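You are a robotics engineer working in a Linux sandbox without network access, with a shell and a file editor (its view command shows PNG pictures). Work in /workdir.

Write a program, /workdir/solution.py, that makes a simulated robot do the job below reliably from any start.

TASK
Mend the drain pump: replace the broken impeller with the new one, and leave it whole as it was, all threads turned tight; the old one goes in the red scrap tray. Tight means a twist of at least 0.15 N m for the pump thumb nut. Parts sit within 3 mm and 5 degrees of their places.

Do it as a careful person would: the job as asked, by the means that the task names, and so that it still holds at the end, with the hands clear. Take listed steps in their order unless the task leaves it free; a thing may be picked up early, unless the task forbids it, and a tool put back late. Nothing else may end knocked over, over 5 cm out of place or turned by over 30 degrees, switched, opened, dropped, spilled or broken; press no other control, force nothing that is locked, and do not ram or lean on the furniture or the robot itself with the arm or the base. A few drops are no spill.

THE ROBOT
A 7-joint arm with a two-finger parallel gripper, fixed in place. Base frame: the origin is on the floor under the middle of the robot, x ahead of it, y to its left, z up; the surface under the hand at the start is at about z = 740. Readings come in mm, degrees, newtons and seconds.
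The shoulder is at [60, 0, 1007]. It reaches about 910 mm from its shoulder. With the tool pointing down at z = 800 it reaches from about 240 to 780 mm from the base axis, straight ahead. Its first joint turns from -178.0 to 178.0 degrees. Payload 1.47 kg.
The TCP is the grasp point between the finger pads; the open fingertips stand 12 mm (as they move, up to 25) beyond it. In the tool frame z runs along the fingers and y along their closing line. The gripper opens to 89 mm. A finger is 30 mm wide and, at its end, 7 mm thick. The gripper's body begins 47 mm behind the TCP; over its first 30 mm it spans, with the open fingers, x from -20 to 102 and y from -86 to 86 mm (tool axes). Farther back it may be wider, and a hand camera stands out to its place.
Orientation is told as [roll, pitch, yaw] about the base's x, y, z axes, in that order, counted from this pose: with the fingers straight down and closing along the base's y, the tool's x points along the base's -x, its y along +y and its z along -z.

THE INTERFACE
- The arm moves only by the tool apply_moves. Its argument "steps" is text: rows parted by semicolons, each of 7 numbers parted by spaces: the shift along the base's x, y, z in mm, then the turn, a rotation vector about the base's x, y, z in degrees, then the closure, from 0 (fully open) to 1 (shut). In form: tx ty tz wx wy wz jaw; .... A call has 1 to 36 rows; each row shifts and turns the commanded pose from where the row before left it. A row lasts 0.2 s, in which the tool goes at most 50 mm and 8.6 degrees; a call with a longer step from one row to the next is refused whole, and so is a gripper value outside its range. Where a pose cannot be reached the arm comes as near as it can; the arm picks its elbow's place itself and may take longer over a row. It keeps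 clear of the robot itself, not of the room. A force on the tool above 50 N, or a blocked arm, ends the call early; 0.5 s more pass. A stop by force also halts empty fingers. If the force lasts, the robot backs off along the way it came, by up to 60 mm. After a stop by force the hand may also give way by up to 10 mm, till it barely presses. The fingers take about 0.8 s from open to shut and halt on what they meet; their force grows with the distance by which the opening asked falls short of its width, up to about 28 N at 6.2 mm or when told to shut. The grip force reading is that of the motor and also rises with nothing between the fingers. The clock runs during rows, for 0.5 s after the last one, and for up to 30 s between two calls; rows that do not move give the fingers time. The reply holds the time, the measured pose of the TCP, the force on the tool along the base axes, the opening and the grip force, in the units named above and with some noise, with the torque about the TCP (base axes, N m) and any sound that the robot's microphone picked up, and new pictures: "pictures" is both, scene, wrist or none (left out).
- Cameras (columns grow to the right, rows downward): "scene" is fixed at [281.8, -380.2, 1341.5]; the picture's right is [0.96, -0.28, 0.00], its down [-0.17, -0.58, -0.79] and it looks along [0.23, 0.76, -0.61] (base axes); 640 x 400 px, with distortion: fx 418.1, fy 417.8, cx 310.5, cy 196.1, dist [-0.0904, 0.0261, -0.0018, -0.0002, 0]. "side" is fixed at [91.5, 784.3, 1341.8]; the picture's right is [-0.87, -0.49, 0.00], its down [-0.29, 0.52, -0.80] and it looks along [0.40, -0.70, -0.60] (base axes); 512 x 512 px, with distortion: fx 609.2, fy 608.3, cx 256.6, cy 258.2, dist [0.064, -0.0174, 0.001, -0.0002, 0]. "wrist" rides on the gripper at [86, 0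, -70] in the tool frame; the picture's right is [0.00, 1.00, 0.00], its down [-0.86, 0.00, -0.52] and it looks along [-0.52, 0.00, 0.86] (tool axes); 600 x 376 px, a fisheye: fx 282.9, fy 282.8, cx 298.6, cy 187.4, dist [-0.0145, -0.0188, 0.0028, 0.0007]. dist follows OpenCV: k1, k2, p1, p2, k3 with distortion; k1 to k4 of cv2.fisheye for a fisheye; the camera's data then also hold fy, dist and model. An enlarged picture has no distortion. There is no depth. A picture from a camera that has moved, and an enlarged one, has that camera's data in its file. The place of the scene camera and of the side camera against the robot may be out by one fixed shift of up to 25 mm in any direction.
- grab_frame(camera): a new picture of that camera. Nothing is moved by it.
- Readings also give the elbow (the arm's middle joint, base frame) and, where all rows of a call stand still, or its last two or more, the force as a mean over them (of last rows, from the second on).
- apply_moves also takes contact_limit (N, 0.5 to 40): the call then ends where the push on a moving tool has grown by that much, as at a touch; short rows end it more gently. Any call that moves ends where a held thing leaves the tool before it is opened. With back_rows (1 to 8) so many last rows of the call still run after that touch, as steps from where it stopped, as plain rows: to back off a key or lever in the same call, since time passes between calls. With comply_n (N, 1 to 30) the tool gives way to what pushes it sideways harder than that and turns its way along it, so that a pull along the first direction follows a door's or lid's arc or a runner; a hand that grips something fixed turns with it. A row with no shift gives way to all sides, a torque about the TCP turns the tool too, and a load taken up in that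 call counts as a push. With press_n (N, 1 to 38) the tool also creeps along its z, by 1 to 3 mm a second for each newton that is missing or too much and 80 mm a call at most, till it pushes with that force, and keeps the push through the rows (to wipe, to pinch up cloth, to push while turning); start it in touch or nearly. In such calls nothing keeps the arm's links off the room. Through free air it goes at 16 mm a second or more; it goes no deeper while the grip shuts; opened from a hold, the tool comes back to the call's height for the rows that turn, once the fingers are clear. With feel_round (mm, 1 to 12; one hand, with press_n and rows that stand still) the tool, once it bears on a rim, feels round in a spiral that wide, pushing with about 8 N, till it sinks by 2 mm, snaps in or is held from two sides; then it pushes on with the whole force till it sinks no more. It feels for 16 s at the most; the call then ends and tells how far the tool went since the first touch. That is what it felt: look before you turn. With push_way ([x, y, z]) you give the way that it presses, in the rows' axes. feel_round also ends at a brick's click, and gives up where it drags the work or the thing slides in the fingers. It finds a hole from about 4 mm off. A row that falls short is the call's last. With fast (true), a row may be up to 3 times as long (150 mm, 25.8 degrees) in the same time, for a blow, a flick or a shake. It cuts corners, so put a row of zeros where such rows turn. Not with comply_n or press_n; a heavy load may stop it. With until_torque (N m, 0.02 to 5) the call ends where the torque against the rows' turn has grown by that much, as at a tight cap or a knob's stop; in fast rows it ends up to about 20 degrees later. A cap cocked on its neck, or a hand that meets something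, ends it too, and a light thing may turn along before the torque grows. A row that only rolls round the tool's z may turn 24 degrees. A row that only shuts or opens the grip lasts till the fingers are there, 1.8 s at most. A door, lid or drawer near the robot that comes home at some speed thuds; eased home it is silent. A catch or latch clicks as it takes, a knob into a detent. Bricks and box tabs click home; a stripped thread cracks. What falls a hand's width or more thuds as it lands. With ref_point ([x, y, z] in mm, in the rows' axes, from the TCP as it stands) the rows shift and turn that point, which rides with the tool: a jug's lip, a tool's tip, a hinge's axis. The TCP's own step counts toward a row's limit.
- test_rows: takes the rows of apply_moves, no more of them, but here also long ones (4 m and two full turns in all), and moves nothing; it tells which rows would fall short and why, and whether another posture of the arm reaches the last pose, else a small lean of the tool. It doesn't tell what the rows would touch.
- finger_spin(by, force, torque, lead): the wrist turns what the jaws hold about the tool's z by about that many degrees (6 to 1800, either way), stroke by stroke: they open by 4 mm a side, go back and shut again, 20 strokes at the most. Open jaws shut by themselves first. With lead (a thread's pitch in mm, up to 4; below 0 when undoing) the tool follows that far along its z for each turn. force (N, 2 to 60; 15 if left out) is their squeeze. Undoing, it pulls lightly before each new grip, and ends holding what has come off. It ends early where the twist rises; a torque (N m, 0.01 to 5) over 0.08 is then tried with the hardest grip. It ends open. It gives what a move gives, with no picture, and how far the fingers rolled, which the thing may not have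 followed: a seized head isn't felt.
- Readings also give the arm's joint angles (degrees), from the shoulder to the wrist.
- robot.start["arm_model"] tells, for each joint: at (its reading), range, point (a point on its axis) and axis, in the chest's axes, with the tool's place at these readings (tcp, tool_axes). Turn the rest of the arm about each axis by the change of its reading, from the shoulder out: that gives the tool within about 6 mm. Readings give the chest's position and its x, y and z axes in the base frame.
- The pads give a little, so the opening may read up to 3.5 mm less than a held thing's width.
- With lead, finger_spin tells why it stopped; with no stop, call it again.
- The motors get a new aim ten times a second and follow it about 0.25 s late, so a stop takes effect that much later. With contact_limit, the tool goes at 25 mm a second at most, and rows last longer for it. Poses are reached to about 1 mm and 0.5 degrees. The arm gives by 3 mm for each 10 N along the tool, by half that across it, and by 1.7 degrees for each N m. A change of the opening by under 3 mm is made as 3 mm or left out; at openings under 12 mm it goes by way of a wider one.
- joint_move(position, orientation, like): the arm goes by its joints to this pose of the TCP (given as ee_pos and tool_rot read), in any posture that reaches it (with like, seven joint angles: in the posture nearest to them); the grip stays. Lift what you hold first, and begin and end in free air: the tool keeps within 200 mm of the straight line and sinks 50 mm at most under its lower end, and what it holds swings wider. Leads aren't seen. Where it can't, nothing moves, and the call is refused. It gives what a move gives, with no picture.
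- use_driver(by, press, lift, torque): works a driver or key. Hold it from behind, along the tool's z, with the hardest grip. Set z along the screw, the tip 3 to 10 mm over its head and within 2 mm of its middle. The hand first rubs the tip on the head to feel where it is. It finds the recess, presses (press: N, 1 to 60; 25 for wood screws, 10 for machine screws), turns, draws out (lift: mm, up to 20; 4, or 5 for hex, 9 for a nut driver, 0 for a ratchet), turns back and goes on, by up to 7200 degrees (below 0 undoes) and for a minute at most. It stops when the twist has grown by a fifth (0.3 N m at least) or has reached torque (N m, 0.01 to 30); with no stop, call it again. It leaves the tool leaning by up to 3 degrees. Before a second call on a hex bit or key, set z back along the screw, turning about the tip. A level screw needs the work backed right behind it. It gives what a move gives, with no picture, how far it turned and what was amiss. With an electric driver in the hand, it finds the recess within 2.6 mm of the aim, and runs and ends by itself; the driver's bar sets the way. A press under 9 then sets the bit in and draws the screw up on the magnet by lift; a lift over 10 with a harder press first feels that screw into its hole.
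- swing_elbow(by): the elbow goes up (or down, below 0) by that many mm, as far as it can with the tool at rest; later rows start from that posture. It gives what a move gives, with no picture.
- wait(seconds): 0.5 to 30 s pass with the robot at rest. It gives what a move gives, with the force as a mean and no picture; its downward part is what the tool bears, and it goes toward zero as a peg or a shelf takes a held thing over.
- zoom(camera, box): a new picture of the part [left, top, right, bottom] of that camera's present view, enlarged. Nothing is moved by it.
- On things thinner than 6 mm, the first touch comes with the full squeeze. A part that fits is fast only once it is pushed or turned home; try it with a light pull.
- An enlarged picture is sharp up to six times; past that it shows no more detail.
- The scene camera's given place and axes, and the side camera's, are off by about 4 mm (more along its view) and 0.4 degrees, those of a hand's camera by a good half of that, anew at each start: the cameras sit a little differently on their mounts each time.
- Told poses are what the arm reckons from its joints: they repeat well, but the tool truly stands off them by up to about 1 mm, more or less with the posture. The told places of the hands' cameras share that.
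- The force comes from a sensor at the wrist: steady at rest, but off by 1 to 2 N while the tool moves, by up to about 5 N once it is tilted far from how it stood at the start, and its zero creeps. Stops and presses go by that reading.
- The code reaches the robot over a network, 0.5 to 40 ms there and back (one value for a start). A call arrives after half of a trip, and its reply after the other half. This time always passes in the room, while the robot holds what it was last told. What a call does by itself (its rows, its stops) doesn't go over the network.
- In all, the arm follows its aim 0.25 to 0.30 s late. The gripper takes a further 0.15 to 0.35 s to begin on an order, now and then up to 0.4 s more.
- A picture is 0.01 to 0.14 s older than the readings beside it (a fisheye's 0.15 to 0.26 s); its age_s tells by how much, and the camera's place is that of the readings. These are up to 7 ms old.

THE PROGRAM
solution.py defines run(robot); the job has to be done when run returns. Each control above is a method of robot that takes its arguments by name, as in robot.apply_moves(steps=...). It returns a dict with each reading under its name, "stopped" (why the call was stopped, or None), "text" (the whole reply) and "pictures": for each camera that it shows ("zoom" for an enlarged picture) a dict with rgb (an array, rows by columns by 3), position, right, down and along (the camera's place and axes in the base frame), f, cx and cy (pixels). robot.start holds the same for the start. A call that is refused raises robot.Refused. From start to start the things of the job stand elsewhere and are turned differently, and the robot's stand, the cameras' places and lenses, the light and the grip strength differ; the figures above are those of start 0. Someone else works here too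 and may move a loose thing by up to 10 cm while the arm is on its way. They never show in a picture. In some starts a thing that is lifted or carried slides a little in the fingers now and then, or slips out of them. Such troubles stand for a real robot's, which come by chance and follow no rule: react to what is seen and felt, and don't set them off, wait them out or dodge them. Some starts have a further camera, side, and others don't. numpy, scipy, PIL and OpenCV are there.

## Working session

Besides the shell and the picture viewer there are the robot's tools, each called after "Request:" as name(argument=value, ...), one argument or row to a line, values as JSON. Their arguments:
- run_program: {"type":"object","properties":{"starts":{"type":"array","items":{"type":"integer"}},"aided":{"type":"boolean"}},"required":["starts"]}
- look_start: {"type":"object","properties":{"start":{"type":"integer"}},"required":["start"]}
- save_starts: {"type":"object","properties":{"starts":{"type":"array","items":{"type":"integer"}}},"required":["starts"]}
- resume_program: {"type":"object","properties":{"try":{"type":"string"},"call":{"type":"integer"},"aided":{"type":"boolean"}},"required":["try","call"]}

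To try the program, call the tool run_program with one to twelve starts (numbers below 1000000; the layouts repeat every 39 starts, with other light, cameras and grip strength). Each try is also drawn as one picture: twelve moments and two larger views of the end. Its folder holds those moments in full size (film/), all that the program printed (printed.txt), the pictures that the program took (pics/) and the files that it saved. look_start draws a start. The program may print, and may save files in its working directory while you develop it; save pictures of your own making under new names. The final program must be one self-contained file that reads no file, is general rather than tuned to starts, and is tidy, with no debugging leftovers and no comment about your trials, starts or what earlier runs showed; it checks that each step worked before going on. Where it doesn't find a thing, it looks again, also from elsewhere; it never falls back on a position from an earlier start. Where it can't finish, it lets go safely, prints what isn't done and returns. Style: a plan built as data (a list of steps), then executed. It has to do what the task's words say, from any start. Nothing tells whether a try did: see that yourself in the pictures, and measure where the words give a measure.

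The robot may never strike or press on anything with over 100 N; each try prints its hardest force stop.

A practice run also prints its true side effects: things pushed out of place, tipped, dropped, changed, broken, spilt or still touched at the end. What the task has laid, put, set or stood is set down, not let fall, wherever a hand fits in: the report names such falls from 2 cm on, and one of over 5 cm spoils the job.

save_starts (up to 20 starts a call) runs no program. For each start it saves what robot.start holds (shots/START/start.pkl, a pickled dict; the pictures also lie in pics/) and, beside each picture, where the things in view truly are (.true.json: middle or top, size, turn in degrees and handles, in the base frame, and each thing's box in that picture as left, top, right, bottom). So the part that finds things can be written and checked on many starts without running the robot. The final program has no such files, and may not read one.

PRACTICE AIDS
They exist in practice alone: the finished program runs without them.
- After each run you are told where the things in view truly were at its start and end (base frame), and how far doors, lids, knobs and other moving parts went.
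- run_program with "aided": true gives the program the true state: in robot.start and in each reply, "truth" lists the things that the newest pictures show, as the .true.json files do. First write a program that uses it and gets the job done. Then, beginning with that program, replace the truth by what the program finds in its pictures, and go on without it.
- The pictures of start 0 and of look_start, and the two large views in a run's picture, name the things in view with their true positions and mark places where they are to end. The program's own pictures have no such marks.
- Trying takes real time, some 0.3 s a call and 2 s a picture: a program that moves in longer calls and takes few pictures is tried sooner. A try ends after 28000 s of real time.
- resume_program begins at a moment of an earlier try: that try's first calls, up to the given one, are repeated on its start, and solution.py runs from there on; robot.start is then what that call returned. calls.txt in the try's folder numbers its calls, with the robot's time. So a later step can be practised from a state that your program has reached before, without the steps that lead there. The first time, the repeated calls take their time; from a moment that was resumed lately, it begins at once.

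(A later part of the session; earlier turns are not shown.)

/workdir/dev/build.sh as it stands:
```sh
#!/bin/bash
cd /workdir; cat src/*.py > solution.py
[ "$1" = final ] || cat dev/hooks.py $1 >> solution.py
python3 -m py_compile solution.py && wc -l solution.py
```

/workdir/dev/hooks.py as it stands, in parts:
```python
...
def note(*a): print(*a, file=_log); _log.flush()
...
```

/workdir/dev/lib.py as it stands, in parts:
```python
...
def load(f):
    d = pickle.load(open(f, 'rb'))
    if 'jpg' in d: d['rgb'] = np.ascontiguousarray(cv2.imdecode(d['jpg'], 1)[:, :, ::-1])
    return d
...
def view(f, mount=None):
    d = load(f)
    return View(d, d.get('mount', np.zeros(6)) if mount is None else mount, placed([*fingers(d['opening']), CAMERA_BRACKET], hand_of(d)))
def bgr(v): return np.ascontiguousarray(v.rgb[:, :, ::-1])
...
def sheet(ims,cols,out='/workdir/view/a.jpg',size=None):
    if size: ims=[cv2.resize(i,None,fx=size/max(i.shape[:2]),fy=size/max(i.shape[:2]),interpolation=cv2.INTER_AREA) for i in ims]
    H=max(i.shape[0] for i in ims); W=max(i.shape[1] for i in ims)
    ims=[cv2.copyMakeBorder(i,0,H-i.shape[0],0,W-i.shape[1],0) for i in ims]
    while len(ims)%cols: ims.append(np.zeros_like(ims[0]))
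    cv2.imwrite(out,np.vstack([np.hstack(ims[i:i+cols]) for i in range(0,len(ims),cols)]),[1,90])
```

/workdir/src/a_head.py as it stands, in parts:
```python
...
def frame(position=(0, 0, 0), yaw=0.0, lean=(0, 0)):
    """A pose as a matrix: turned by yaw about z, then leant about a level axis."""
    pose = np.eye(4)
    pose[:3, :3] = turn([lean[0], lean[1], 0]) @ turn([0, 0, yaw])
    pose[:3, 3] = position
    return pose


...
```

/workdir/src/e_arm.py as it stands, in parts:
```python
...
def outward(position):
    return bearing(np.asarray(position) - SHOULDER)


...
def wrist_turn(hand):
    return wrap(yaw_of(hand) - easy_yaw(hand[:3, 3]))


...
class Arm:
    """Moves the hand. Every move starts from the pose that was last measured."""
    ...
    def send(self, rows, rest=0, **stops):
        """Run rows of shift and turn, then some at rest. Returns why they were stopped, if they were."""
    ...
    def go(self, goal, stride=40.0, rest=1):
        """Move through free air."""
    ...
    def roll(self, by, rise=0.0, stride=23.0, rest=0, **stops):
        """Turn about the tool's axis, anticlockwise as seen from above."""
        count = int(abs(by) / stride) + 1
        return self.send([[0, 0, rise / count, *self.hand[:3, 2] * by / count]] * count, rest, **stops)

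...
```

```bash
cd /workdir && sed -n 270,360p runs/017_start40/log.txt | cut -c1-260
```

```text
  t343.2 8x [68.2, 303.3, -0.1, -0.1, -0.0, -0.3] j0.17  -> [590.9, 322.5, 908.1] [-0.2, -0.1, -85.7] F [0.2, -0.2, 0.1] T [0.0, 0.04, -0.01] op 73.9 j [-8, 48, 60, 79, -42, 76, -41] 
  t344.6 4x [-0.0, -0.6, -40.4, 0.1, -0.2, -0.2] j0.17  -> [591.0, 321.7, 868.1] [0.0, 0.2, -86.3] F [0.21, 0.19, -0.06] T [-0.01, 0.04, -0.01] op 73.9 j [-8, 50, 58, 83, -43, 71, -39] 
# measure_pump []
  PIC v019 zoom [('p motor', [590.0, 323.0, 797.0], -86.0, 0), ('housing', [578.0, 322.0, 818.0], -86.0, 0), ('p cover', [523.0, 19.0, 757.0], -86.0, 0), ('mpeller', [627.0, 560.0, 755.0], 49.0, 0), ('umb nut', [486.0, 199.0, 750.0], 143.0, 0), ('umb nut', [54
    fit n=19 views=1 [590.96 321.86 740.22] -85.86 score 0.92
    PUMP [590.96 321.86 740.22] -85.86 True 
  t345.8 2x [-0.0, 0.2, -6.5, -0.2, -0.0, 0.4] j0.17  -> [591.0, 322.1, 861.6] [0.0, 0.2, -85.7] F [0.3, 0.1, 0.3] T [-0.02, 0.05, 0.0] op 73.9 j [-8, 51, 58, 83, -44, 70, -39] 
  t347.3 5x [-0.0, -0.2, -12.6, -0.2, -0.0, -0.2] j0.17 {'contact_limit': 5.0} -> [591.0, 322.1, 848.4] [0.0, 0.1, -85.7] F [0.3, 0.3, 0.4] T [-0.06, 0.06, -0.01] op 73.9 j [-8, 52, 58, 84, -46, 69, -38] 
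  t349.3 1x [0.0, 0.0, 0.0, 0.0, 0.0, 0.0] j1.00  -> [590.8, 321.6, 848.5] [-0.1, -0.3, -85.8] F [0.2, -0.03, 0.2] T [-0.01, 0.04, 0.0] op 57.9 j [-8, 52, 58, 84, -46, 70, -38] 
  t350.2 2x [0.0, 0.0, 0.0, 0.0, 0.0, 0.0] j1.00  -> [590.8, 321.6, 848.5] [-0.1, -0.3, -85.8] F [0.36, -0.13, 0.12] T [0.0, 0.06, 0.0] op 57.9 j [-8, 52, 58, 84, -46, 70, -38] 
    GRIP [ -0.49   0.   -46.27] -0.06 [0.1 0.3] None
# lift_off ['housing']
  t353.0 11x [0.3, 0.0, 31.0, 0.0, 0.0, 0.0] j1.00 {'contact_limit': 10.0} -> [591.1, 321.6, 879.9] [0.0, -0.3, -85.8] F [0.2, 0.1, -0.5] T [-0.02, 0.04, -0.01] op 57.9 j [-8, 50, 59, 82, -43, 73, -40] 
# set_down []
  t354.0 2x [0.0, 0.0, 44.9, 0.0, 0.0, 0.0] j1.00  -> [590.6, 322.3, 924.4] [-0.1, -0.3, -85.8] F [0.0, -0.2, -0.5] T [0.01, 0.0, 0.0] op 57.9 j [-7, 47, 60, 78, -41, 78, -41] 
  t356.7 11x [63.5, -412.5, 0.4, 0.0, 0.0, 0.0] j1.00  -> [655.0, -90.7, 924.9] [0.0, -0.2, -85.7] F [-0.1, 0.3, -0.2] T [-0.05, -0.02, -0.01] op 57.9 j [-52, 45, 64, 85, -41, 76, -80] 
  t358.3 5x [-0.9, 0.5, -110.6, -0.1, 0.1, -0.1] j1.00  -> [653.9, -89.7, 813.0] [-0.1, -0.2, -85.8] F [0.49, -0.04, -0.65] T [-0.02, 0.02, 0.0] op 57.9 j [-51, 52, 57, 91, -48, 64, -75] 
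# measure_grip []
  PIC v020 zoom [('p motor', [590.0, 323.0, 797.0], -86.0, 0), ('housing', [642.0, -89.0, 783.0], -86.0, 0), ('p cover', [523.0, 19.0, 757.0], -86.0, 0), ('mpeller', [627.0, 560.0, 755.0], 49.0, 0), ('umb nut', [486.0, 199.0, 750.0], 143.0, 0), ('umb nut', [54
    search n=5 [654.2  -89.45 766.71] -85.89 [-0.31  0.06] score 1.00
    GRIP [ -0.39   0.4  -46.29] -0.15 [0.11 0.2 ] True
  t362.8 16x [-0.2, -0.5, -31.7, 0.0, 0.0, 0.1] j1.00 {'contact_limit': 3.5} -> [654.3, -90.0, 786.4] [-0.1, -0.2, -85.8] F [0.4, 0.1, 0.4] T [0.01, 0.07, -0.01] op 57.9 j [-50, 54, 55, 92, -49, 61, -75] ["stopped in row 16: the force on the tool changed by as
# release ['housing']
  t363.9 1x [0.0, 0.0, 0.0, 0.0, 0.0, 0.0] j0.17  -> [654.3, -90.0, 786.4] [-0.1, -0.2, -85.8] F [0.28, -0.03, 0.17] T [0.02, 0.05, 0.0] op 73.9 j [-50, 54, 55, 92, -49, 61, -75] 
  t365.5 5x [0.0, 0.0, 22.0, 0.0, 0.0, 0.0] j0.17 {'contact_limit': 8.0} -> [653.9, -89.9, 808.8] [-0.1, -0.2, -85.8] F [0.3, -0.3, -0.1] T [0.04, 0.05, 0.0] op 73.9 j [-50, 52, 56, 92, -48, 63, -76] 
    -> set_down True
# throw_out ['old impeller']
# pick ['old impeller']
  t367.1 1x [0.0, 0.0, 0.0, 0.0, 0.0, 0.0] j0.65  -> [653.9, -89.9, 808.8] [-0.1, -0.2, -85.8] F [0.26, -0.17, -0.1] T [0.01, 0.06, -0.01] op 30.7 j [-50, 52, 56, 92, -48, 63, -76] 
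  t368.2 3x [0.0, 0.0, 99.2, 0.0, 0.0, 0.0] j0.65  -> [653.8, -90.7, 907.3] [0.0, -0.2, -85.9] F [0.3, -0.2, -0.1] T [0.01, 0.07, 0.0] op 30.7 j [-52, 45, 62, 87, -41, 73, -79] 
  t371.0 11x [-62.8, 412.6, 0.7, 0.2, 0.0, 0.0] j0.65  -> [591.7, 321.8, 908.8] [-0.1, -0.4, -85.9] F [0.2, -0.1, -0.1] T [0.01, 0.02, 0.0] op 30.7 j [-7, 48, 59, 79, -41, 76, -41] 
  t372.4 4x [-0.7, 0.1, -41.5, 0.4, -0.1, 0.0] j0.65  -> [590.6, 322.3, 867.6] [0.0, 0.5, -85.8] F [0.16, 0.07, 0.0] T [-0.02, 0.04, 0.0] op 30.7 j [-9, 50, 59, 83, -44, 71, -39] 
# measure_pump []
  PIC v021 zoom [('p motor', [590.0, 323.0, 797.0], -86.0, 0), ('housing', [642.0, -89.0, 756.0], -86.0, 0), ('p cover', [523.0, 19.0, 757.0], -86.0, 0), ('mpeller', [627.0, 560.0, 755.0], 49.0, 0), ('umb nut', [486.0, 199.0, 750.0], 143.0, 0), ('umb nut', [54
    fit n=14 views=1 [590.7  321.76 739.98] -85.92 score 0.87
    PUMP [590.7  321.76 739.98] -85.92 True 
  t373.5 2x [0.1, -0.5, -6.5, -0.5, -0.0, -0.1] j0.65  -> [591.0, 321.6, 860.6] [-0.1, -0.2, -85.8] F [0.3, -0.1, 0.4] T [0.0, 0.05, -0.01] op 30.7 j [-8, 51, 58, 83, -44, 71, -39] 
  t374.4 2x [-0.3, 0.2, 0.5, 0.2, -0.1, -0.1] j0.65  -> [590.1, 322.6, 861.8] [-0.1, -0.2, -85.8] F [0.5, -0.2, 0.3] T [0.02, 0.08, -0.01] op 30.7 j [-8, 51, 58, 83, -44, 71, -39] 
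  t375.4 2x [0.6, -0.8, -0.7, 0.2, -0.1, -0.1] j0.65  -> [590.5, 321.7, 860.7] [0.3, 0.1, -85.8] F [0.2, -0.3, 0.1] T [0.04, 0.03, 0.01] op 30.7 j [-8, 51, 58, 84, -44, 70, -39] 
  t377.2 6x [0.2, 0.1, -15.0, -0.1, 0.3, -0.1] j0.65 {'contact_limit': 5.0} -> [590.8, 321.3, 845.3] [-0.1, -0.2, -86.3] F [0.4, 0.2, 0.1] T [-0.03, 0.06, 0.0] op 30.7 j [-8, 52, 57, 84, -45, 69, -38] 
  t378.4 1x [0.0, 0.0, 0.0, 0.0, 0.0, 0.0] j1.00  -> [590.5, 321.2, 845.3] [-0.1, -0.3, -86.3] F [-0.35, -0.17, 0.33] T [-0.04, 0.07, 0.0] op 14.7 j [-8, 52, 57, 84, -45, 69, -38] 
  t379.3 2x [0.0, 0.0, 0.0, 0.0, 0.0, 0.0] j1.00  -> [590.5, 321.2, 845.4] [-0.2, -0.3, -86.3] F [-1.13, -0.4, 0.32] T [-0.05, 0.13, 0.0] op 14.7 j [-8, 52, 57, 84, -45, 69, -38] 
    GRIP [ -0.75   0.   -38.41] 0.38 [0.2 0.3] None
# lift_off ['old impeller']
  t380.1 1x [-0.2, -0.1, 1.5, 0.0, 0.0, 0.0] j1.00  -> [590.4, 321.1, 845.4] [-0.1, -0.2, -86.3] F [0.7, 1.1, -4.2] T [-0.01, 0.05, 0.0] op 14.7 j [-8, 52, 57, 84, -45, 69, -38] 
  t380.9 1x [0.1, 0.2, 1.5, 0.0, 0.0, 0.0] j1.00  -> [590.6, 321.2, 845.4] [-0.3, -0.4, -86.3] F [-1.3, -0.9, -6.5] T [-0.04, 0.12, 0.0] op 14.7 j [-8, 52, 57, 84, -45, 69, -38] 
  t381.6 1x [-0.3, -0.2, 1.5, 0.0, 0.0, 0.0] j1.00  -> [590.9, 321.6, 854.1] [0.0, -0.2, -86.3] F [-2.0, -2.0, 1.2] T [-0.04, 0.17, 0.0] op 14.7 j [-8, 51, 57, 84, -44, 70, -38] ['heard: pop']
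  t382.4 1x [0.3, 0.2, 1.7, 0.0, 0.0, 0.0] j1.00  -> [591.0, 321.7, 854.1] [-0.1, -0.3, -86.3] F [-3.0, -2.8, -1.4] T [-0.09, 0.19, 0.0] op 14.7 j [-8, 51, 57, 83, -44, 70, -38] 
  t383.7 3x [-0.1, -0.5, 8.3, -0.0, 0.1, -0.0] j1.00 {'contact_limit': 10.0} -> [590.6, 321.7, 861.1] [0.0, -0.2, -86.3] F [0.2, -0.1, 0.0] T [0.01, 0.03, 0.0] op 14.7 j [-8, 51, 58, 83, -44, 70, -38] 
# scrap []
  t384.7 2x [0.0, 0.0, 55.6, 0.0, 0.0, 0.0] j1.00  -> [590.6, 320.8, 916.5] [-0.1, -0.2, -86.3] F [0.1, 0.1, -0.1] T [-0.03, 0.01, 0.0] op 14.7 j [-7, 47, 59, 79, -40, 76, -41] 
  t387.8 13x [95.4, -178.8, 23.5, 9.2, -8.4, -80.5] j1.00  -> [686.8, 141.5, 938.6] [-0.1, 10.3, -166.9] F [0.25, -0.2, -0.09] T [-0.01, 0.05, 0.0] op 14.7 j [-24, 37, 49, 86, -32, 60, 18] 
  PIC v022 wrist [('p motor', [590.0, 323.0, 797.0], -86.0, 0), ('housing', [642.0, -89.0, 756.0], -86.0, 0), ('p cover', [523.0, 19.0, 757.0], -86.0, 0), ('mpeller', [627.0, 560.0, 755.0], 49.0, 0), ('umb nut', [486.0, 199.0, 750.0], 143.0, 0), ('umb nut', [5
# set_down []
  t391.9 16x [-4.3, 4.2, -21.9, -13.9, 7.6, 125.8] j1.00  -> [681.5, 146.9, 916.2] [-0.2, -0.1, -40.6] F [0.5, 0.1, 0.1] T [-0.03, 0.08, -0.01] op 14.7 j [-23, 53, 63, 72, -47, 81, -103] 
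  t393.5 5x [1.0, -1.2, -105.8, -0.1, -0.2, 0.2] j1.00  -> [682.5, 145.1, 810.9] [-0.1, -0.7, -40.2] F [0.63, -0.01, -0.38] T [0.0, 0.07, -0.01] op 14.1 j [-24, 60, 59, 79, -53, 70, -100] 
# measure_grip []
  PIC v023 zoom [('p motor', [590.0, 323.0, 797.0], -86.0, 0), ('housing', [642.0, -89.0, 756.0], -86.0, 0), ('p cover', [523.0, 19.0, 757.0], -86.0, 0), ('mpeller', [627.0, 560.0, 755.0], 49.0, 0), ('umb nut', [486.0, 199.0, 750.0], 143.0, 0), ('umb nut', [54
    search n=4 [679.62 147.49 772.4 ] -35.34 [-1.02 -1.16] score 0.73
    GRIP [-4.220e+00  3.000e-02 -3.846e+01] 5.25 [ 0.24 -0.53] True
  t397.2 17x [2.8, -2.3, -33.5, 0.7, 1.0, -5.0] j1.00 {'contact_limit': 3.5} -> [685.4, 144.4, 788.5] [-0.1, 0.3, -44.0] F [0.5, 0.1, 0.4] T [-0.01, 0.05, 0.0] op 14.1 j [-23, 62, 57, 78, -53, 68, -97] ["stopped in row 14: the force on the tool changed by as m
  t398.4 6x [-0.1, -1.6, -11.1, 0.1, 0.3, -1.2] j1.00 {'contact_limit': 3.5} -> [684.9, 144.0, 788.4] [-0.1, 0.3, -44.5] F [0.2, 0.0, 0.4] T [-0.02, 0.05, 0.0] op 14.1 j [-23, 62, 57, 78, -53, 68, -97] ["stopped in row 3: the force on the tool changed by as mu
    -> set_down False
# survey []
  t399.8 4x [0.0, 0.0, 128.3, 0.0, 0.0, 0.0] j1.00  -> [684.2, 143.7, 917.1] [-0.1, 0.4, -44.4] F [0.1, -0.3, -0.1] T [0.04, 0.02, -0.01] op 14.1 j [-22, 52, 61, 71, -44, 81, -101] 
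  t404.4 20x [-204.2, -63.7, 192.9, 17.0, -15.1, -134.1] j1.00  -> [481.2, 80.8, 1109.5] [-0.2, 15.1, 179.8] F [0.2, -0.44, -0.13] T [0.03, 0.09, 0.0] op 14.1 j [-114, 30, 140, 118, -27, 73, 33] 
  PIC v024 wrist [('p motor', [590.0, 323.0, 797.0], -86.0, 0), ('housing', [642.0, -89.0, 756.0], -86.0, 0), ('p cover', [523.0, 19.0, 757.0], -86.0, 0), ('mpeller', [627.0, 560.0, 755.0], 49.0, 0), ('umb nut', [486.0, 199.0, 750.0], 143.0, 0), ('umb nut', [5
  t406.0 5x [-1.2, -0.8, 0.5, -0.2, -22.9, 0.1] j1.00  -> [480.1, 80.4, 1110.6] [0.0, 38.0, -179.8] F [0.17, -0.74, -0.41] T [0.08, -0.02, 0.06] op 14.1 j [-124, 44, 149, 138, -48, 52, 46] 
  PIC v025 wrist [('p motor', [590.0, 323.0, 797.0], -86.0, 0), ('housing', [642.0, -89.0, 756.0], -86.0, 0), ('p cover', [523.0, 19.0, 757.0], -86.0, 0), ('mpeller', [627.0, 560.0, 755.0], 49.0, 0), ('umb nut', [486.0, 199.0, 750.0], 143.0, 0), ('umb nut', [5
  t408.6 10x [-10.1, 309.6, -0.6, 0.0, 0.0, -0.2] j1.00  -> [470.4, 389.6, 1109.5] [0.0, 38.1, 179.7] F [0.34, -0.38, -0.32] T [0.09, -0.02, 0.07] op 14.1 j [-96, 1, 150, 106, -38, 57, 70] 
  PIC v026 wrist [('p motor', [590.0, 323.0, 797.0], -86.0, 0), ('housing', [642.0, -89.0, 756.0], -86.0, 0), ('p cover', [523.0, 19.0, 757.0], -86.0, 0), ('mpeller', [627.0, 560.0, 755.0], 49.0, 0), ('umb nut', [486.0, 199.0, 750.0], 143.0, 0), ('umb nut', [5
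  t410.2 5x [-0.4, 0.4, 0.5, 0.1, 23.1, 0.3] j1.00  -> [469.3, 390.4, 1109.9] [-0.3, 14.8, -179.9] F [-0.08, -0.48, -0.07] T [0.09, 0.03, 0.02] op 14.1 j [-101, -11, 144, 86, -4, 74, 45] 
  PIC v027 wrist [('p motor', [590.0, 323.0, 797.0], -86.0, 0), ('housing', [642.0, -89.0, 756.0], -86.0, 0), ('p cover', [523.0, 19.0, 757.0], -86.0, 0), ('mpeller', [627.0, 560.0, 755.0], 49.0, 0), ('umb nut', [486.0, 199.0, 750.0], 143.0, 0), ('umb nut', [5
  t412.4 8x [-69.3, 209.6, -19.9, 3.2, -2.2, -0.2] j1.00  -> [399.7, 599.7, 1090.3] [-3.3, 17.1, 178.9] F [-0.23, -0.26, 0.26] T [0.06, 0.01, 0.02] op 14.1 j [-105, -48, 151, 33, 9, 90, 58] 
  PIC v028 wrist [('p motor', [590.0, 323.0, 797.0], -86.0, 0), ('housing', [642.0, -89.0, 756.0], -86.0, 0), ('p cover', [523.0, 19.0, 757.0], -86.0, 0), ('mpeller', [627.0, 560.0, 755.0], 49.0, 0), ('umb nut', [486.0, 199.0, 750.0], 143.0, 0), ('umb nut', [5
  t414.0 5x [0.3, 0.3, -0.3, -3.1, -20.9, -0.4] j1.00  -> [399.8, 599.8, 1090.1] [-0.2, 38.0, -179.9] F [0.33, -0.8, -0.42] T [0.09, 0.02, 0.08] op 14.1 j [-84, -39, 138, 62, -9, 69, 66] 
  PIC v029 wrist [('p motor', [590.0, 323.0, 797.0], -86.0, 0), ('housing', [642.0, -89.0, 756.0], -86.0, 0), ('p cover', [523.0, 19.0, 757.0], -86.0, 0), ('mpeller', [627.0, 560.0, 755.0], 49.0, 0), ('umb nut', [486.0, 199.0, 750.0], 143.0, 0), ('umb nut', [5
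  t419.1 17x [286.2, -457.8, -150.1, -3.2, 28.0, 12.1] j1.00  -> [686.3, 142.2, 939.9] [0.0, 10.0, -167.2] F [0.72, -0.35, -0.19] T [0.02, 0.09, 0.01] op 14.1 j [-138, -32, 142, 87, 23, 58, -13] 
  PIC v030 wrist [('p motor', [590.0, 323.0, 797.0], -86.0, 0), ('housing', [642.0, -89.0, 756.0], -86.0, 0), ('p cover', [523.0, 19.0, 757.0], -86.0, 0), ('mpeller', [627.0, 560.0, 755.0], 49.0, 0), ('umb nut', [486.0, 199.0, 750.0], 143.0, 0), ('umb nut', [5
# set_down []
  t423.6 18x [-0.1, 4.0, -23.2, -13.5, 7.6, 141.3] j1.00  -> [686.7, 146.1, 916.8] [-0.1, 0.3, -25.3] F [0.4, 0.2, 0.3] T [-0.02, 0.05, 0.0] op 14.1 j [-147, -41, 149, 72, 21, 73, -153] 
  t425.1 5x [-0.5, 0.1, -106.4, -0.0, 0.3, 0.1] j1.00  -> [685.8, 145.6, 809.8] [-0.4, 0.7, -25.5] F [0.42, -0.05, -0.23] T [0.01, 0.05, 0.0] op 14.1 j [-147, -48, 151, 79, 24, 60, -155] 
# measure_grip []
  PIC v031 zoom [('p motor', [590.0, 323.0, 797.0], -86.0, 0), ('housing', [642.0, -89.0, 756.0], -86.0, 0), ('p cover', [523.0, 19.0, 757.0], -86.0, 0), ('mpeller', [627.0, 560.0, 755.0], 49.0, 0), ('umb nut', [486.0, 199.0, 750.0], 143.0, 0), ('umb nut', [54
    search n=4 [681.94 146.86 771.37] -24.2 [-0.28  0.31] score 0.76
    GRIP [ -3.56  -0.25 -38.48] 6.54 [ 0.27 -1.06] True
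  t428.9 17x [0.2, 0.9, -32.4, 0.3, 0.3, -1.0] j1.00 {'contact_limit': 3.5} -> [686.1, 147.1, 789.1] [-0.2, 1.2, -25.9] F [0.4, 0.1, 0.5] T [-0.02, 0.06, 0.0] op 14.1 j [-147, -50, 152, 78, 26, 59, -155] ["stopped in row 14: the force on the tool changed by as
  t430.0 6x [-0.1, -0.6, -11.7, -0.1, -0.1, -0.6] j1.00 {'contact_limit': 3.5} -> [686.8, 147.1, 789.1] [-0.2, 1.1, -25.9] F [0.4, 0.0, 0.6] T [-0.02, 0.08, 0.0] op 14.1 j [-147, -50, 152, 78, 26, 59, -155] ["stopped in row 3: the force on the tool changed by 
    -> set_down False
# survey []
  t431.4 4x [0.0, 0.0, 127.6, 0.0, 0.0, 0.0] j1.00  -> [685.8, 146.6, 916.6] [-0.1, 1.0, -26.4] F [0.3, 0.1, -0.2] T [-0.02, 0.06, 0.01] op 14.1 j [-147, -42, 148, 71, 22, 74, -152] 
```

View /workdir/runs/017_start40/film.png

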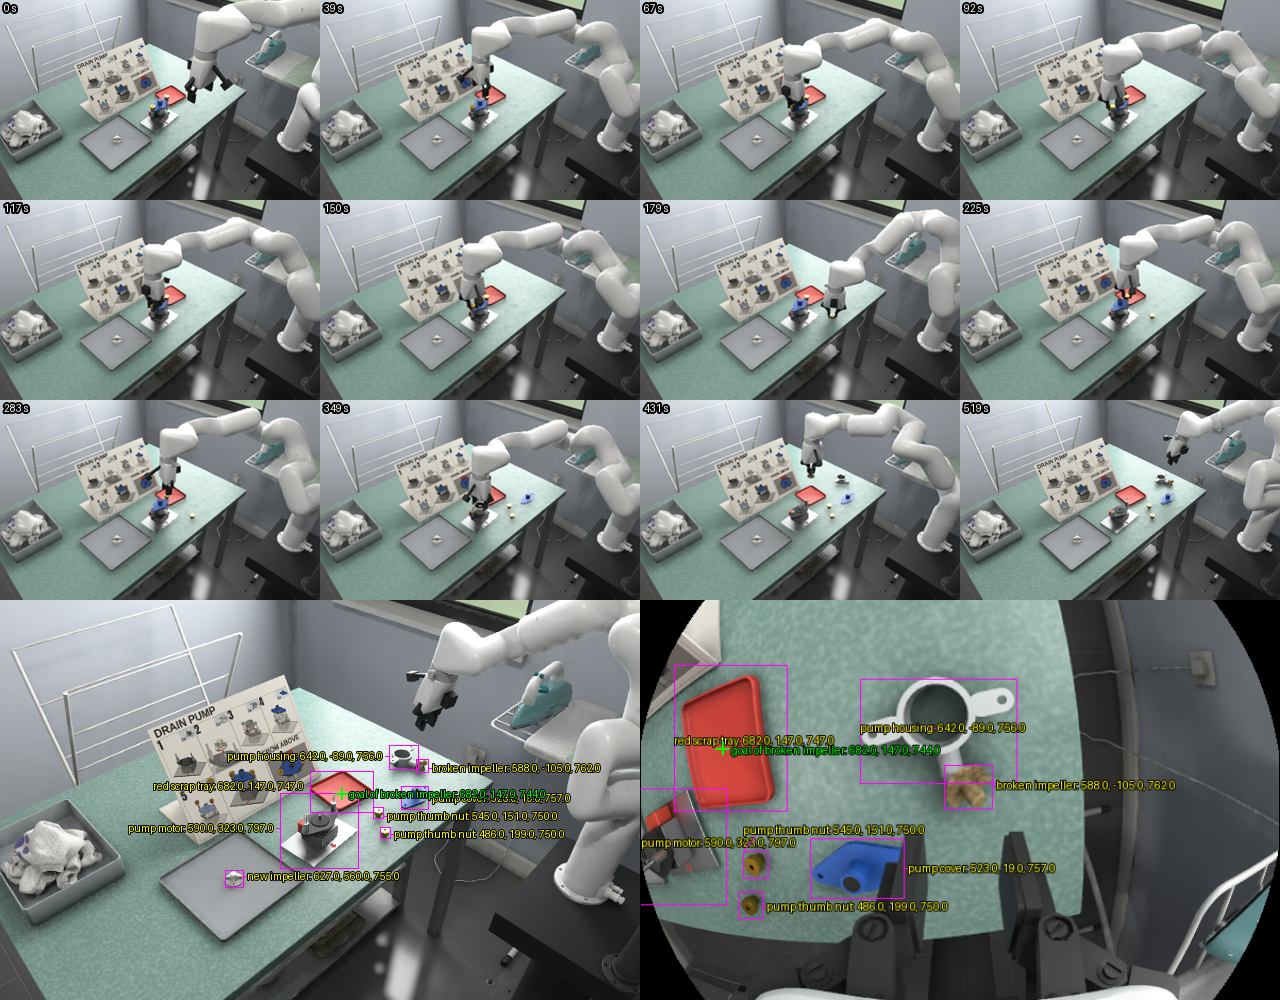

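```bash
cd /workdir && cat > dev/t4.py <<'E'
exec(open('/workdir/dev/lib.py').read())
ims=[]
for n in (21,22,23,30,31):
    f='runs/017_start40/v%03d.pkl'%n; d=load(f)
    print(n,d['ee_pos'],d['tool_rot'],d['opening'],[t for t in d['truth'] if 'broken' in t['name']])
    if n in (23,31): ims.append(bgr(view(f)))
sheet(ims,2,size=600)
E
python3 dev/t4.py; grep -n "left the tool" runs/017_start40/log.txt | cut -c1-300
```

```text
21 [590.6, 322.3, 867.6] [0.0, 0.5, -85.8] 30.7 [{'name': 'broken impeller', 'centre': [590.0, 323.0, 819.0], 'size': [40.0, 40.0, 23.0], 'yaw': -86.0, 'tilt': 0, 'foot_top_z': [807.0, 830.0]}]
22 [686.8, 141.5, 938.6] [-0.1, 10.3, -166.9] 14.7 [{'name': 'broken impeller', 'centre': [692.0, 144.0, 912.0], 'size': [40.0, 40.0, 23.0], 'yaw': -162.0, 'tilt': 9, 'foot_top_z': [897.0, 927.0]}]
23 [682.5, 145.1, 810.9] [-0.1, -0.7, -40.2] 14.1 [{'name': 'broken impeller', 'centre': [682.0, 147.0, 778.0], 'size': [40.0, 40.0, 23.0], 'yaw': -34.0, 'tilt': 2, 'foot_top_z': [765.0, 790.0]}]
30 [686.3, 142.2, 939.9] [0.0, 10.0, -167.2] 14.1 [{'name': 'broken impeller', 'centre': [693.0, 144.0, 907.0], 'size': [40.0, 40.0, 23.0], 'yaw': -160.0, 'tilt': 10, 'foot_top_z': [892.0, 922.0]}]
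31 [685.8, 145.6, 809.8] [-0.4, 0.7, -25.5] 14.1 [{'name': 'broken impeller', 'centre': [684.0, 147.0, 776.0], 'size': [40.0, 40.0, 23.0], 'yaw': -19.0, 'tilt': 1, 'foot_top_z': [765.0, 788.0]}]
361:  t435.1 22x [-235.8, -226.6, 173.4, 18.4, -15.4, -152.0] j1.00  -> [497.6, -33.5, 1055.7] [6.0, 10.2, -148.7] F [0.1, -0.2, 0.0] T [0.02, 0.03, 0.0] op 0.0 j [-133, 25, 137, 123, -20, 65, -20] ['heard: thud', 'stopped in row 17: the held thing left the tool; the commanded pose is now the measur
```

View /workdir/view/a.jpg

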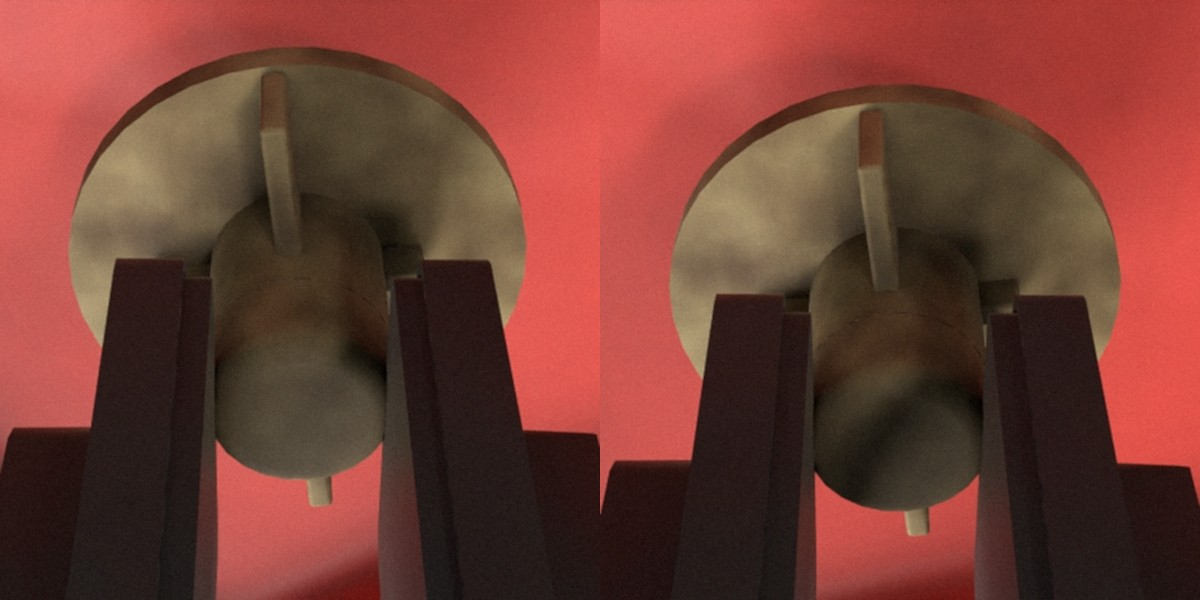

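```bash
cd /workdir && cat > dev/x_arm.py <<'E'
def _run(robot):
    arm = Arm(robot)
    def show(t): r=arm.reply; note('@',t, r['ee_pos'], r['tool_rot'], r['joint angles'], r['elbow'])
    arm.go(frame((590,320,950),-86), rest=2); show('at')
    for ax in (0,1,2):
        for sgn in (1,-1):
            for k in range(8):
                d=np.zeros(6); d[ax]=0.25*sgn; arm.send([d],rest=1); show('step %d %d'%(ax,sgn))
    for k in range(6):
        arm.send([[0,0,-3,0,0,0]]*2,rest=1); show('down6')
    for k in range(6):
        arm.send([[0,0,-1.5,0,0,0]]*2,contact_limit=5); show('down3 cl')
    for k in range(4):
        arm.send([],rest=1); show('zero')
    for k in range(3):
        arm.roll(-200); show('roll-'); arm.roll(200); show('roll+')
    arm.reply=robot.swing_elbow(by=300); show('swing'); note(arm.reply['text'])
    arm.reply=robot.swing_elbow(by=300); show('swing')
    for k in range(3):
        arm.roll(-200); show('roll-'); arm.roll(200); show('roll+')
    j=list(arm.reply['joint angles']); like=[outward(arm.position),j[1],0,j[3],0,j[5],-wrist_turn(arm.hand)]
    arm.reply=robot.joint_move(position=arm.reply['ee_pos'],orientation=arm.reply['tool_rot'],like=like); show('jm'); note(arm.reply['text'])
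    note(robot.start['arm_model'])
E
dev/build.sh dev/x_arm.py
```

```text
1339 solution.py
```

Request:
run_program(
  starts=[40],
)

```text
start 40: the program ran to its end; ended at 97 s after 81 calls; force stops 0; side effects: none; picture: runs/018_start40/film.png
truly, at the start (base frame, mm): pump motor middle [590.0, 324.0, 797.0], turned -86.0 degrees; pump housing middle [578.0, 323.0, 818.0], turned -86.0 degrees; pump cover middle [590.0, 324.0, 851.0], turned -86.0 degrees; new impeller middle [627.0, 560.0, 755.0], turned 49.0 degrees; pump thumb nut middle [586.0, 374.0, 850.0], turned -86.0 degrees; pump thumb nut middle [594.0, 274.0, 850.0], turned -86.0 degrees; red scrap tray top [682.0, 147.0, 744.0], turned -96.0 degrees
truly, at the end (base frame, mm): pump motor middle [590.0, 324.0, 797.0], turned -86.0 degrees; pump housing middle [578.0, 323.0, 818.0], turned -86.0 degrees; pump cover middle [590.0, 324.0, 851.0], turned -86.0 degrees; new impeller middle [627.0, 560.0, 755.0], turned 49.0 degrees; pump thumb nut middle [586.0, 374.0, 850.0], turned -86.0 degrees; pump thumb nut middle [594.0, 274.0, 850.0], turned -86.0 degrees; red scrap tray top [682.0, 147.0, 744.0], turned -96.0 degrees; red scrap tray middle [682.0, 147.0, 747.0], turned -96.0 degrees; leaflet middle [871.0, 342.0, 873.0], turned -90.0 degrees; parts tray middle [629.0, 566.0, 747.0], turned -88.0 degrees
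```

```bash
cd /workdir && grep -A14 '^@ swing' runs/018_start40/log.txt | grep -v '^  t' | head -16 | cut -c1-200; grep '^@' runs/018_start40/log.txt | cut -c1-150; tail -1 runs/018_start40/log.txt
```

```text
@ swing [590.1, 320.6, 896.0] [1.0, 0.5, -85.8] [39.4, 32.1, -10.7, 85.4, 6.4, 62.0, -66.8] [220.1, 118.9, 1228.1]
time: 80.9
ee_pos: [590.1, 320.6, 896.0]
tool_rot: [1.0, 0.5, -85.8]
contact_force: [0.1, 0.0, 0.0]
wrist_torque: [0.01, 0.03, -0.01]
opening: 89.0
finger_force: 0.0
joint angles: [39.4, 32.1, -10.7, 85.4, 6.4, 62.0, -66.8]
elbow: [220.1, 118.9, 1228.1]
out of reach, approached as far as the arm can: row 1
chest position: [-0.1, 0.1, 1006.9]
chest axes: [[1.0, 0.0, 0.0], [0.0, 1.0, 0.0], [0.0, 0.0, 1.0]]
@ swing [590.1, 320.6, 896.0] [1.0, 0.5, -85.8] [39.4, 32.1, -10.7, 85.4, 6.4, 62.0, -66.8] [220.1, 118.9, 1228.1]
@ roll- [589.9, 319.1, 896.4] [-0.9, -0.9, 74.0] [64.3, 40.1, -45.8, 84.6, 30.2, 66.8, 119.8] [187.9, 178.9, 1208.0]
@ roll+ [590.1, 319.8, 896.6] [1.4, 0.5, -85.7] [39.0, 31.6, -10.2, 86.1, 5.8, 61.3, -66.6] [219.0, 117.0, 1229.1]
@ at [589.5, 319.4, 949.5] [0.0, 0.1, -86.1] [38.6, 30.6, -10.4, 78.6, 5.6, 71.2, -66.1] [216.9, 113.0, 1232.9]
@ step 0 1 [590.0, 320.4, 949.6] [0.1, 0.2, -86.0] [38.6, 30.8, -10.3, 78.3, 5.7, 71.3, -66.1] [218.0, 114.0, 1231.8]
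@ step 0 1 [590.0, 320.4, 949.6] [0.1, 0.1, -86.0] [38.6, 30.8, -10.3, 78.3, 5.7, 71.3, -66.1] [218.0, 114.0, 1231.8]
@ step 0 1 [590.0, 320.4, 949.6] [0.1, 0.1, -86.0] [38.6, 30.8, -10.3, 78.3, 5.7, 71.3, -66.1] [218.0, 114.0, 1231.8]
@ step 0 1 [590.0, 320.4, 949.6] [0.1, 0.1, -86.0] [38.6, 30.8, -10.3, 78.3, 5.7, 71.3, -66.1] [218.0, 114.0, 1231.8]
@ step 0 1 [590.9, 319.5, 949.7] [0.1, 0.2, -86.0] [38.5, 30.8, -10.3, 78.2, 5.7, 71.3, -66.2] [218.0, 114.0, 1231.8]
@ step 0 1 [590.8, 319.5, 949.7] [0.1, 0.1, -86.0] [38.5, 30.8, -10.3, 78.2, 5.7, 71.3, -66.2] [218.0, 114.0, 1231.8]
@ step 0 1 [590.8, 319.6, 949.7] [0.1, 0.1, -86.0] [38.5, 30.8, -10.3, 78.2, 5.7, 71.3, -66.2] [218.0, 114.0, 1231.8]
@ step 0 1 [591.7, 320.4, 949.6] [0.1, 0.2, -86.0] [38.5, 31.1, -10.3, 77.9, 5.7, 71.5, -66.1] [219.0, 114.2, 1231.1]
@ step 0 -1 [591.6, 320.3, 949.6] [0.1, 0.1, -86.0] [38.5, 31.0, -10.3, 77.9, 5.7, 71.5, -66.1] [219.0, 114.2, 1231.1]
@ step 0 -1 [591.6, 320.3, 949.6] [0.1, 0.1, -86.0] [38.5, 31.0, -10.3, 77.9, 5.7, 71.5, -66.1] [219.0, 114.2, 1231.1]
@ step 0 -1 [590.7, 319.5, 949.6] [0.0, 0.1, -86.0] [38.5, 30.8, -10.3, 78.2, 5.7, 71.3, -66.2] [218.0, 114.0, 1232.1]
@ step 0 -1 [590.8, 319.5, 949.8] [0.1, 0.1, -86.0] [38.5, 30.8, -10.3, 78.2, 5.7, 71.3, -66.2] [218.0, 114.0, 1232.1]
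@ step 0 -1 [590.1, 320.1, 950.5] [0.1, 0.2, -86.0] [38.6, 30.7, -10.3, 78.2, 5.6, 71.4, -66.1] [218.0, 114.0, 1232.1]
@ step 0 -1 [590.1, 320.0, 950.3] [0.1, 0.1, -86.0] [38.6, 30.7, -10.3, 78.2, 5.6, 71.4, -66.1] [218.0, 114.0, 1232.1]
@ step 0 -1 [590.1, 320.0, 950.3] [0.1, 0.1, -86.0] [38.6, 30.7, -10.3, 78.2, 5.6, 71.4, -66.1] [218.0, 114.0, 1232.1]
@ step 0 -1 [590.1, 320.0, 950.3] [0.1, 0.1, -86.0] [38.6, 30.7, -10.3, 78.2, 5.6, 71.4, -66.1] [218.0, 114.0, 1232.1]
@ step 1 1 [590.1, 320.0, 950.3] [0.1, 0.1, -86.0] [38.6, 30.7, -10.3, 78.2, 5.6, 71.4, -66.1] [218.0, 114.0, 1232.1]
@ step 1 1 [589.5, 320.7, 950.3] [0.1, 0.1, -86.0] [38.6, 30.7, -10.3, 78.3, 5.6, 71.4, -66.0] [217.1, 113.8, 1233.0]
@ step 1 1 [589.6, 320.4, 950.2] [0.1, 0.1, -86.0] [38.6, 30.7, -10.3, 78.4, 5.6, 71.3, -66.0] [217.1, 113.8, 1233.0]
@ step 1 1 [589.6, 320.4, 950.2] [0.1, 0.1, -86.0] [38.6, 30.7, -10.3, 78.4, 5.6, 71.3, -66.0] [217.1, 113.8, 1233.0]
@ step 1 1 [589.6, 320.4, 950.2] [0.1, 0.1, -86.0] [38.6, 30.7, -10.3, 78.4, 5.6, 71.3, -66.0] [217.1, 113.8, 1233.0]
@ step 1 1 [590.4, 321.1, 950.3] [0.1, 0.2, -86.0] [38.6, 30.9, -10.3, 78.0, 5.6, 71.5, -66.0] [218.1, 114.2, 1232.0]
@ step 1 1 [590.3, 321.0, 950.2] [0.1, 0.1, -86.0] [38.6, 30.9, -10.3, 78.0, 5.6, 71.5, -66.0] [218.1, 114.2, 1232.0]
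@ step 1 1 [589.5, 321.9, 950.4] [0.1, 0.1, -86.0] [38.7, 30.8, -10.2, 78.1, 5.6, 71.4, -65.9] [218.1, 114.2, 1232.0]
@ step 1 -1 [589.5, 321.9, 950.4] [0.1, 0.1, -86.0] [38.7, 30.8, -10.2, 78.1, 5.6, 71.4, -65.9] [218.1, 114.2, 1232.0]
@ step 1 -1 [589.5, 321.9, 950.4] [0.1, 0.1, -86.0] [38.7, 30.8, -10.2, 78.1, 5.6, 71.4, -65.9] [218.1, 114.2, 1232.0]
@ step 1 -1 [590.3, 321.1, 950.3] [0.1, 0.2, -86.0] [38.6, 30.9, -10.2, 78.0, 5.6, 71.5, -66.0] [218.1, 114.2, 1232.0]
@ step 1 -1 [590.2, 321.1, 950.3] [0.1, 0.1, -86.0] [38.6, 30.9, -10.2, 78.0, 5.6, 71.5, -66.0] [218.1, 114.2, 1232.0]
@ step 1 -1 [589.9, 320.1, 950.1] [0.1, 0.1, -86.0] [38.6, 30.7, -10.3, 78.4, 5.6, 71.3, -66.0] [217.2, 114.1, 1233.1]
@ step 1 -1 [589.9, 320.2, 950.1] [0.1, 0.1, -86.0] [38.6, 30.7, -10.3, 78.4, 5.6, 71.3, -66.0] [217.2, 114.1, 1233.1]
@ step 1 -1 [590.0, 320.2, 950.1] [0.1, 0.1, -86.0] [38.6, 30.7, -10.3, 78.4, 5.6, 71.3, -66.0] [217.2, 114.1, 1233.1]
@ step 1 -1 [589.9, 320.2, 950.1] [0.1, 0.1, -86.0] [38.6, 30.7, -10.3, 78.4, 5.6, 71.3, -66.0] [217.2, 114.1, 1233.1]
@ step 2 1 [589.9, 320.2, 950.1] [0.1, 0.1, -86.0] [38.6, 30.7, -10.2, 78.4, 5.6, 71.3, -66.0] [217.2, 114.1, 1233.1]
@ step 2 1 [589.9, 320.2, 950.1] [0.1, 0.1, -86.0] [38.6, 30.7, -10.2, 78.4, 5.6, 71.3, -66.0] [217.2, 114.1, 1233.1]
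@ step 2 1 [589.9, 320.2, 950.1] [0.1, 0.1, -86.0] [38.6, 30.7, -10.2, 78.4, 5.6, 71.3, -66.0] [217.2, 114.1, 1233.1]
@ step 2 1 [589.7, 320.4, 951.4] [0.1, 0.2, -86.0] [38.6, 30.6, -10.2, 78.2, 5.6, 71.5, -66.0] [217.2, 114.1, 1233.1]
@ step 2 1 [589.7, 320.3, 951.3] [0.1, 0.1, -86.0] [38.6, 30.6, -10.2, 78.2, 5.6, 71.5, -66.0] [217.2, 114.1, 1233.1]
@ step 2 1 [589.7, 320.3, 951.3] [0.1, 0.1, -86.0] [38.6, 30.6, -10.2, 78.2, 5.6, 71.5, -66.0] [217.2, 114.1, 1233.1]
@ step 2 1 [589.7, 320.3, 951.3] [0.1, 0.1, -86.0] [38.6, 30.6, -10.2, 78.2, 5.6, 71.5, -66.0] [217.2, 114.1, 1233.1]
@ step 2 1 [589.7, 320.3, 951.3] [0.1, 0.1, -86.0] [38.6, 30.6, -10.2, 78.2, 5.6, 71.5, -66.0] [217.2, 114.1, 1233.1]
@ step 2 -1 [589.7, 320.3, 951.3] [0.1, 0.1, -86.0] [38.6, 30.6, -10.2, 78.2, 5.6, 71.5, -66.0] [217.2, 114.1, 1233.1]
@ step 2 -1 [589.7, 320.3, 951.3] [0.1, 0.1, -86.0] [38.6, 30.6, -10.2, 78.2, 5.6, 71.5, -66.0] [217.2, 114.1, 1233.1]
@ step 2 -1 [589.6, 320.4, 951.3] [0.1, 0.1, -86.0] [38.6, 30.6, -10.2, 78.2, 5.6, 71.5, -66.0] [217.2, 114.1, 1233.1]
@ step 2 -1 [589.6, 320.4, 951.3] [0.1, 0.1, -86.0] [38.6, 30.6, -10.2, 78.2, 5.6, 71.5, -66.0] [217.2, 114.1, 1233.1]
@ step 2 -1 [589.7, 320.3, 951.3] [0.1, 0.1, -86.0] [38.6, 30.6, -10.2, 78.2, 5.6, 71.5, -66.0] [217.2, 114.1, 1233.1]
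@ step 2 -1 [589.7, 320.3, 949.9] [0.0, 0.1, -86.0] [38.6, 30.7, -10.2, 78.4, 5.6, 71.3, -66.0] [217.2, 114.1, 1233.1]
@ step 2 -1 [589.8, 320.3, 950.1] [0.1, 0.1, -86.0] [38.6, 30.7, -10.2, 78.4, 5.6, 71.3, -66.0] [217.2, 114.1, 1233.1]
@ step 2 -1 [589.8, 320.3, 950.1] [0.1, 0.1, -86.0] [38.6, 30.7, -10.2, 78.4, 5.6, 71.3, -66.0] [217.2, 114.1, 1233.1]
@ down6 [589.8, 320.2, 944.2] [0.1, 0.1, -86.0] [38.5, 30.8, -10.1, 79.1, 5.6, 70.5, -66.0] [218.1, 114.0, 1232.0]
@ down6 [589.9, 320.3, 937.7] [0.0, 0.1, -86.0] [38.5, 31.1, -10.1, 79.8, 5.6, 69.6, -66.1] [218.9, 114.0, 1231.0]
@ down6 [589.9, 320.1, 932.0] [0.0, 0.1, -86.0] [38.5, 31.2, -10.0, 80.5, 5.6, 68.7, -66.1] [218.9, 114.9, 1231.0]
@ down6 [590.1, 320.0, 925.4] [0.0, 0.1, -86.0] [38.4, 31.5, -9.9, 81.1, 5.7, 67.8, -66.1] [220.3, 114.9, 1230.0]
@ down6 [589.7, 320.1, 919.9] [0.1, 0.1, -86.0] [40.3, 31.8, -12.4, 81.8, 7.2, 67.0, -67.0] [217.7, 120.1, 1228.8]
@ down6 [590.0, 319.6, 913.6] [0.0, 0.1, -86.0] [40.2, 32.1, -12.3, 82.4, 7.2, 66.1, -67.1] [218.9, 120.0, 1228.0]
@ down3 cl [589.8, 319.9, 910.9] [0.0, 0.1, -86.0] [40.2, 32.2, -12.2, 82.7, 7.2, 65.8, -67.1] [220.1, 120.0, 1227.9]
@ down3 cl [590.3, 319.8, 908.0] [0.0, 0.1, -86.0] [40.2, 32.4, -12.2, 82.9, 7.2, 65.3, -67.1] [220.1, 121.2, 1227.0]
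@ down3 cl [589.5, 320.4, 905.1] [0.1, 0.1, -86.0] [40.3, 32.5, -12.1, 83.2, 7.2, 64.9, -67.0] [220.1, 121.2, 1227.0]
@ down3 cl [590.2, 319.8, 901.8] [0.1, 0.1, -86.0] [40.1, 32.7, -12.0, 83.4, 7.3, 64.5, -67.1] [221.2, 122.0, 1226.0]
@ down3 cl [589.7, 320.8, 898.8] [0.0, 0.1, -86.0] [40.2, 32.8, -12.0, 83.7, 7.3, 64.1, -67.1] [220.9, 122.2, 1225.0]
@ down3 cl [589.5, 320.3, 896.6] [0.0, 0.1, -86.0] [40.2, 32.9, -11.9, 83.9, 7.3, 63.8, -67.1] [222.0, 122.0, 1224.9]
@ zero [589.7, 320.3, 896.8] [0.1, 0.1, -86.0] [40.2, 32.9, -11.9, 83.9, 7.3, 63.8, -67.1] [222.0, 122.0, 1224.9]
@ zero [589.7, 320.3, 895.9] [0.1, 0.1, -86.0] [40.1, 33.0, -11.9, 84.0, 7.3, 63.6, -67.1] [222.0, 122.0, 1224.9]
@ zero [589.7, 320.3, 896.0] [0.1, 0.1, -86.0] [40.1, 33.0, -11.9, 84.0, 7.3, 63.6, -67.1] [222.0, 122.0, 1224.9]
@ zero [589.7, 320.3, 896.0] [0.1, 0.1, -86.0] [40.1, 33.0, -11.9, 84.0, 7.3, 63.6, -67.1] [222.0, 122.0, 1224.9]
@ roll- [590.2, 320.4, 896.1] [-0.4, -0.3, 73.9] [64.4, 41.3, -46.8, 83.1, 31.1, 68.5, 119.6] [190.0, 182.0, 1203.2]
@ roll+ [589.9, 319.9, 896.4] [0.8, 0.4, -85.8] [40.0, 32.2, -11.7, 85.2, 7.0, 62.4, -67.2] [219.8, 119.9, 1227.0]
@ roll- [590.0, 319.7, 896.2] [-0.7, -0.8, 73.9] [64.6, 40.6, -46.6, 84.3, 30.9, 67.3, 119.5] [187.9, 180.9, 1205.9]
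@ roll+ [589.3, 320.8, 896.7] [0.8, 0.5, -85.5] [39.3, 32.1, -10.6, 85.3, 6.5, 62.3, -67.2] [219.9, 119.2, 1227.8]
@ roll- [590.0, 319.7, 896.1] [-0.6, -0.7, 73.7] [64.4, 40.7, -46.4, 83.9, 30.9, 67.6, 119.8] [189.1, 181.0, 1205.0]
@ roll+ [590.0, 321.0, 896.1] [1.0, 0.5, -85.5] [39.3, 32.1, -10.6, 85.4, 6.3, 62.0, -67.1] [220.1, 118.9, 1228.1]
@ swing [590.1, 320.6, 896.0] [1.0, 0.5, -85.8] [39.4, 32.1, -10.7, 85.4, 6.4, 62.0, -66.8] [220.1, 118.9, 1228.1]
@ swing [590.1, 320.6, 896.0] [1.0, 0.5, -85.8] [39.4, 32.1, -10.7, 85.4, 6.4, 62.0, -66.8] [220.1, 118.9, 1228.1]
@ roll- [589.9, 319.1, 896.4] [-0.9, -0.9, 74.0] [64.3, 40.1, -45.8, 84.6, 30.2, 66.8, 119.8] [187.9, 178.9, 1208.0]
@ roll+ [590.1, 319.8, 896.6] [1.4, 0.5, -85.7] [39.0, 31.6, -10.2, 86.1, 5.8, 61.3, -66.6] [219.0, 117.0, 1229.1]
@ roll- [589.8, 319.6, 895.6] [-1.2, -0.9, 74.0] [65.3, 40.5, -47.1, 85.0, 31.1, 66.5, 119.3] [185.9, 180.9, 1207.1]
@ roll+ [590.3, 319.7, 896.1] [1.3, 0.4, -85.7] [40.3, 31.9, -11.9, 85.9, 6.9, 61.5, -67.3] [217.9, 119.8, 1229.2]
@ roll- [590.0, 320.1, 896.3] [-1.3, -0.7, 74.0] [64.8, 40.3, -46.3, 84.6, 30.2, 66.7, 120.0] [187.0, 180.1, 1207.2]
@ roll+ [589.6, 320.5, 896.1] [1.6, 0.2, -85.9] [39.8, 31.7, -11.0, 86.1, 5.9, 61.3, -66.3] [217.8, 119.0, 1229.1]
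@ jm [589.6, 320.2, 895.9] [1.6, 0.1, -85.9] [32.4, 31.3, -1.3, 86.3, 0.1, 61.0, -62.8] [227.0, 104.2, 1230.0]
{'at': [50.19, -1.99, 1.9, 102.62, 0.13, 79.35, -127.78], 'range': [[-175.0, 175.0], [-116.0, 118.0], [-175.0, 175.0], [-3.0, 181.0], [-175.0, 175.0], [-95.0, 178.0], [-175.0, 175.0]], 'point': [[60.0, 0.0, 0.0], [60.0, 0.0, 0.0], [53.5, -7.8, 292.8], [85.7, 33.6, 294.6], [301.3, 310.5, 307.6], [301.3, 310.5, 307.6], [348.0, 370.5, 210.6]], 'axis': [[0.0, 0.0, 1.0], [-0.7682, 0.6402, 0.0], [-0.0222, -0.0266, 0.9994], [-0.789, 0.6144, -0.0011], [0.604, 0.7753, -0.1845], [-0.7887, 0.6147, 0.0011], [-0.0006, 0.0009, -1.0]], 'slides': [False, False, False, False, False, False, False], 'tcp': [347.9, 370.7, 60.8], 'tool_axes': [[-1.0, 0.0026, 0.0006], [0.0026, 1.0, 0.0009], [-0.0006, 0.0009, -1.0]]}
```

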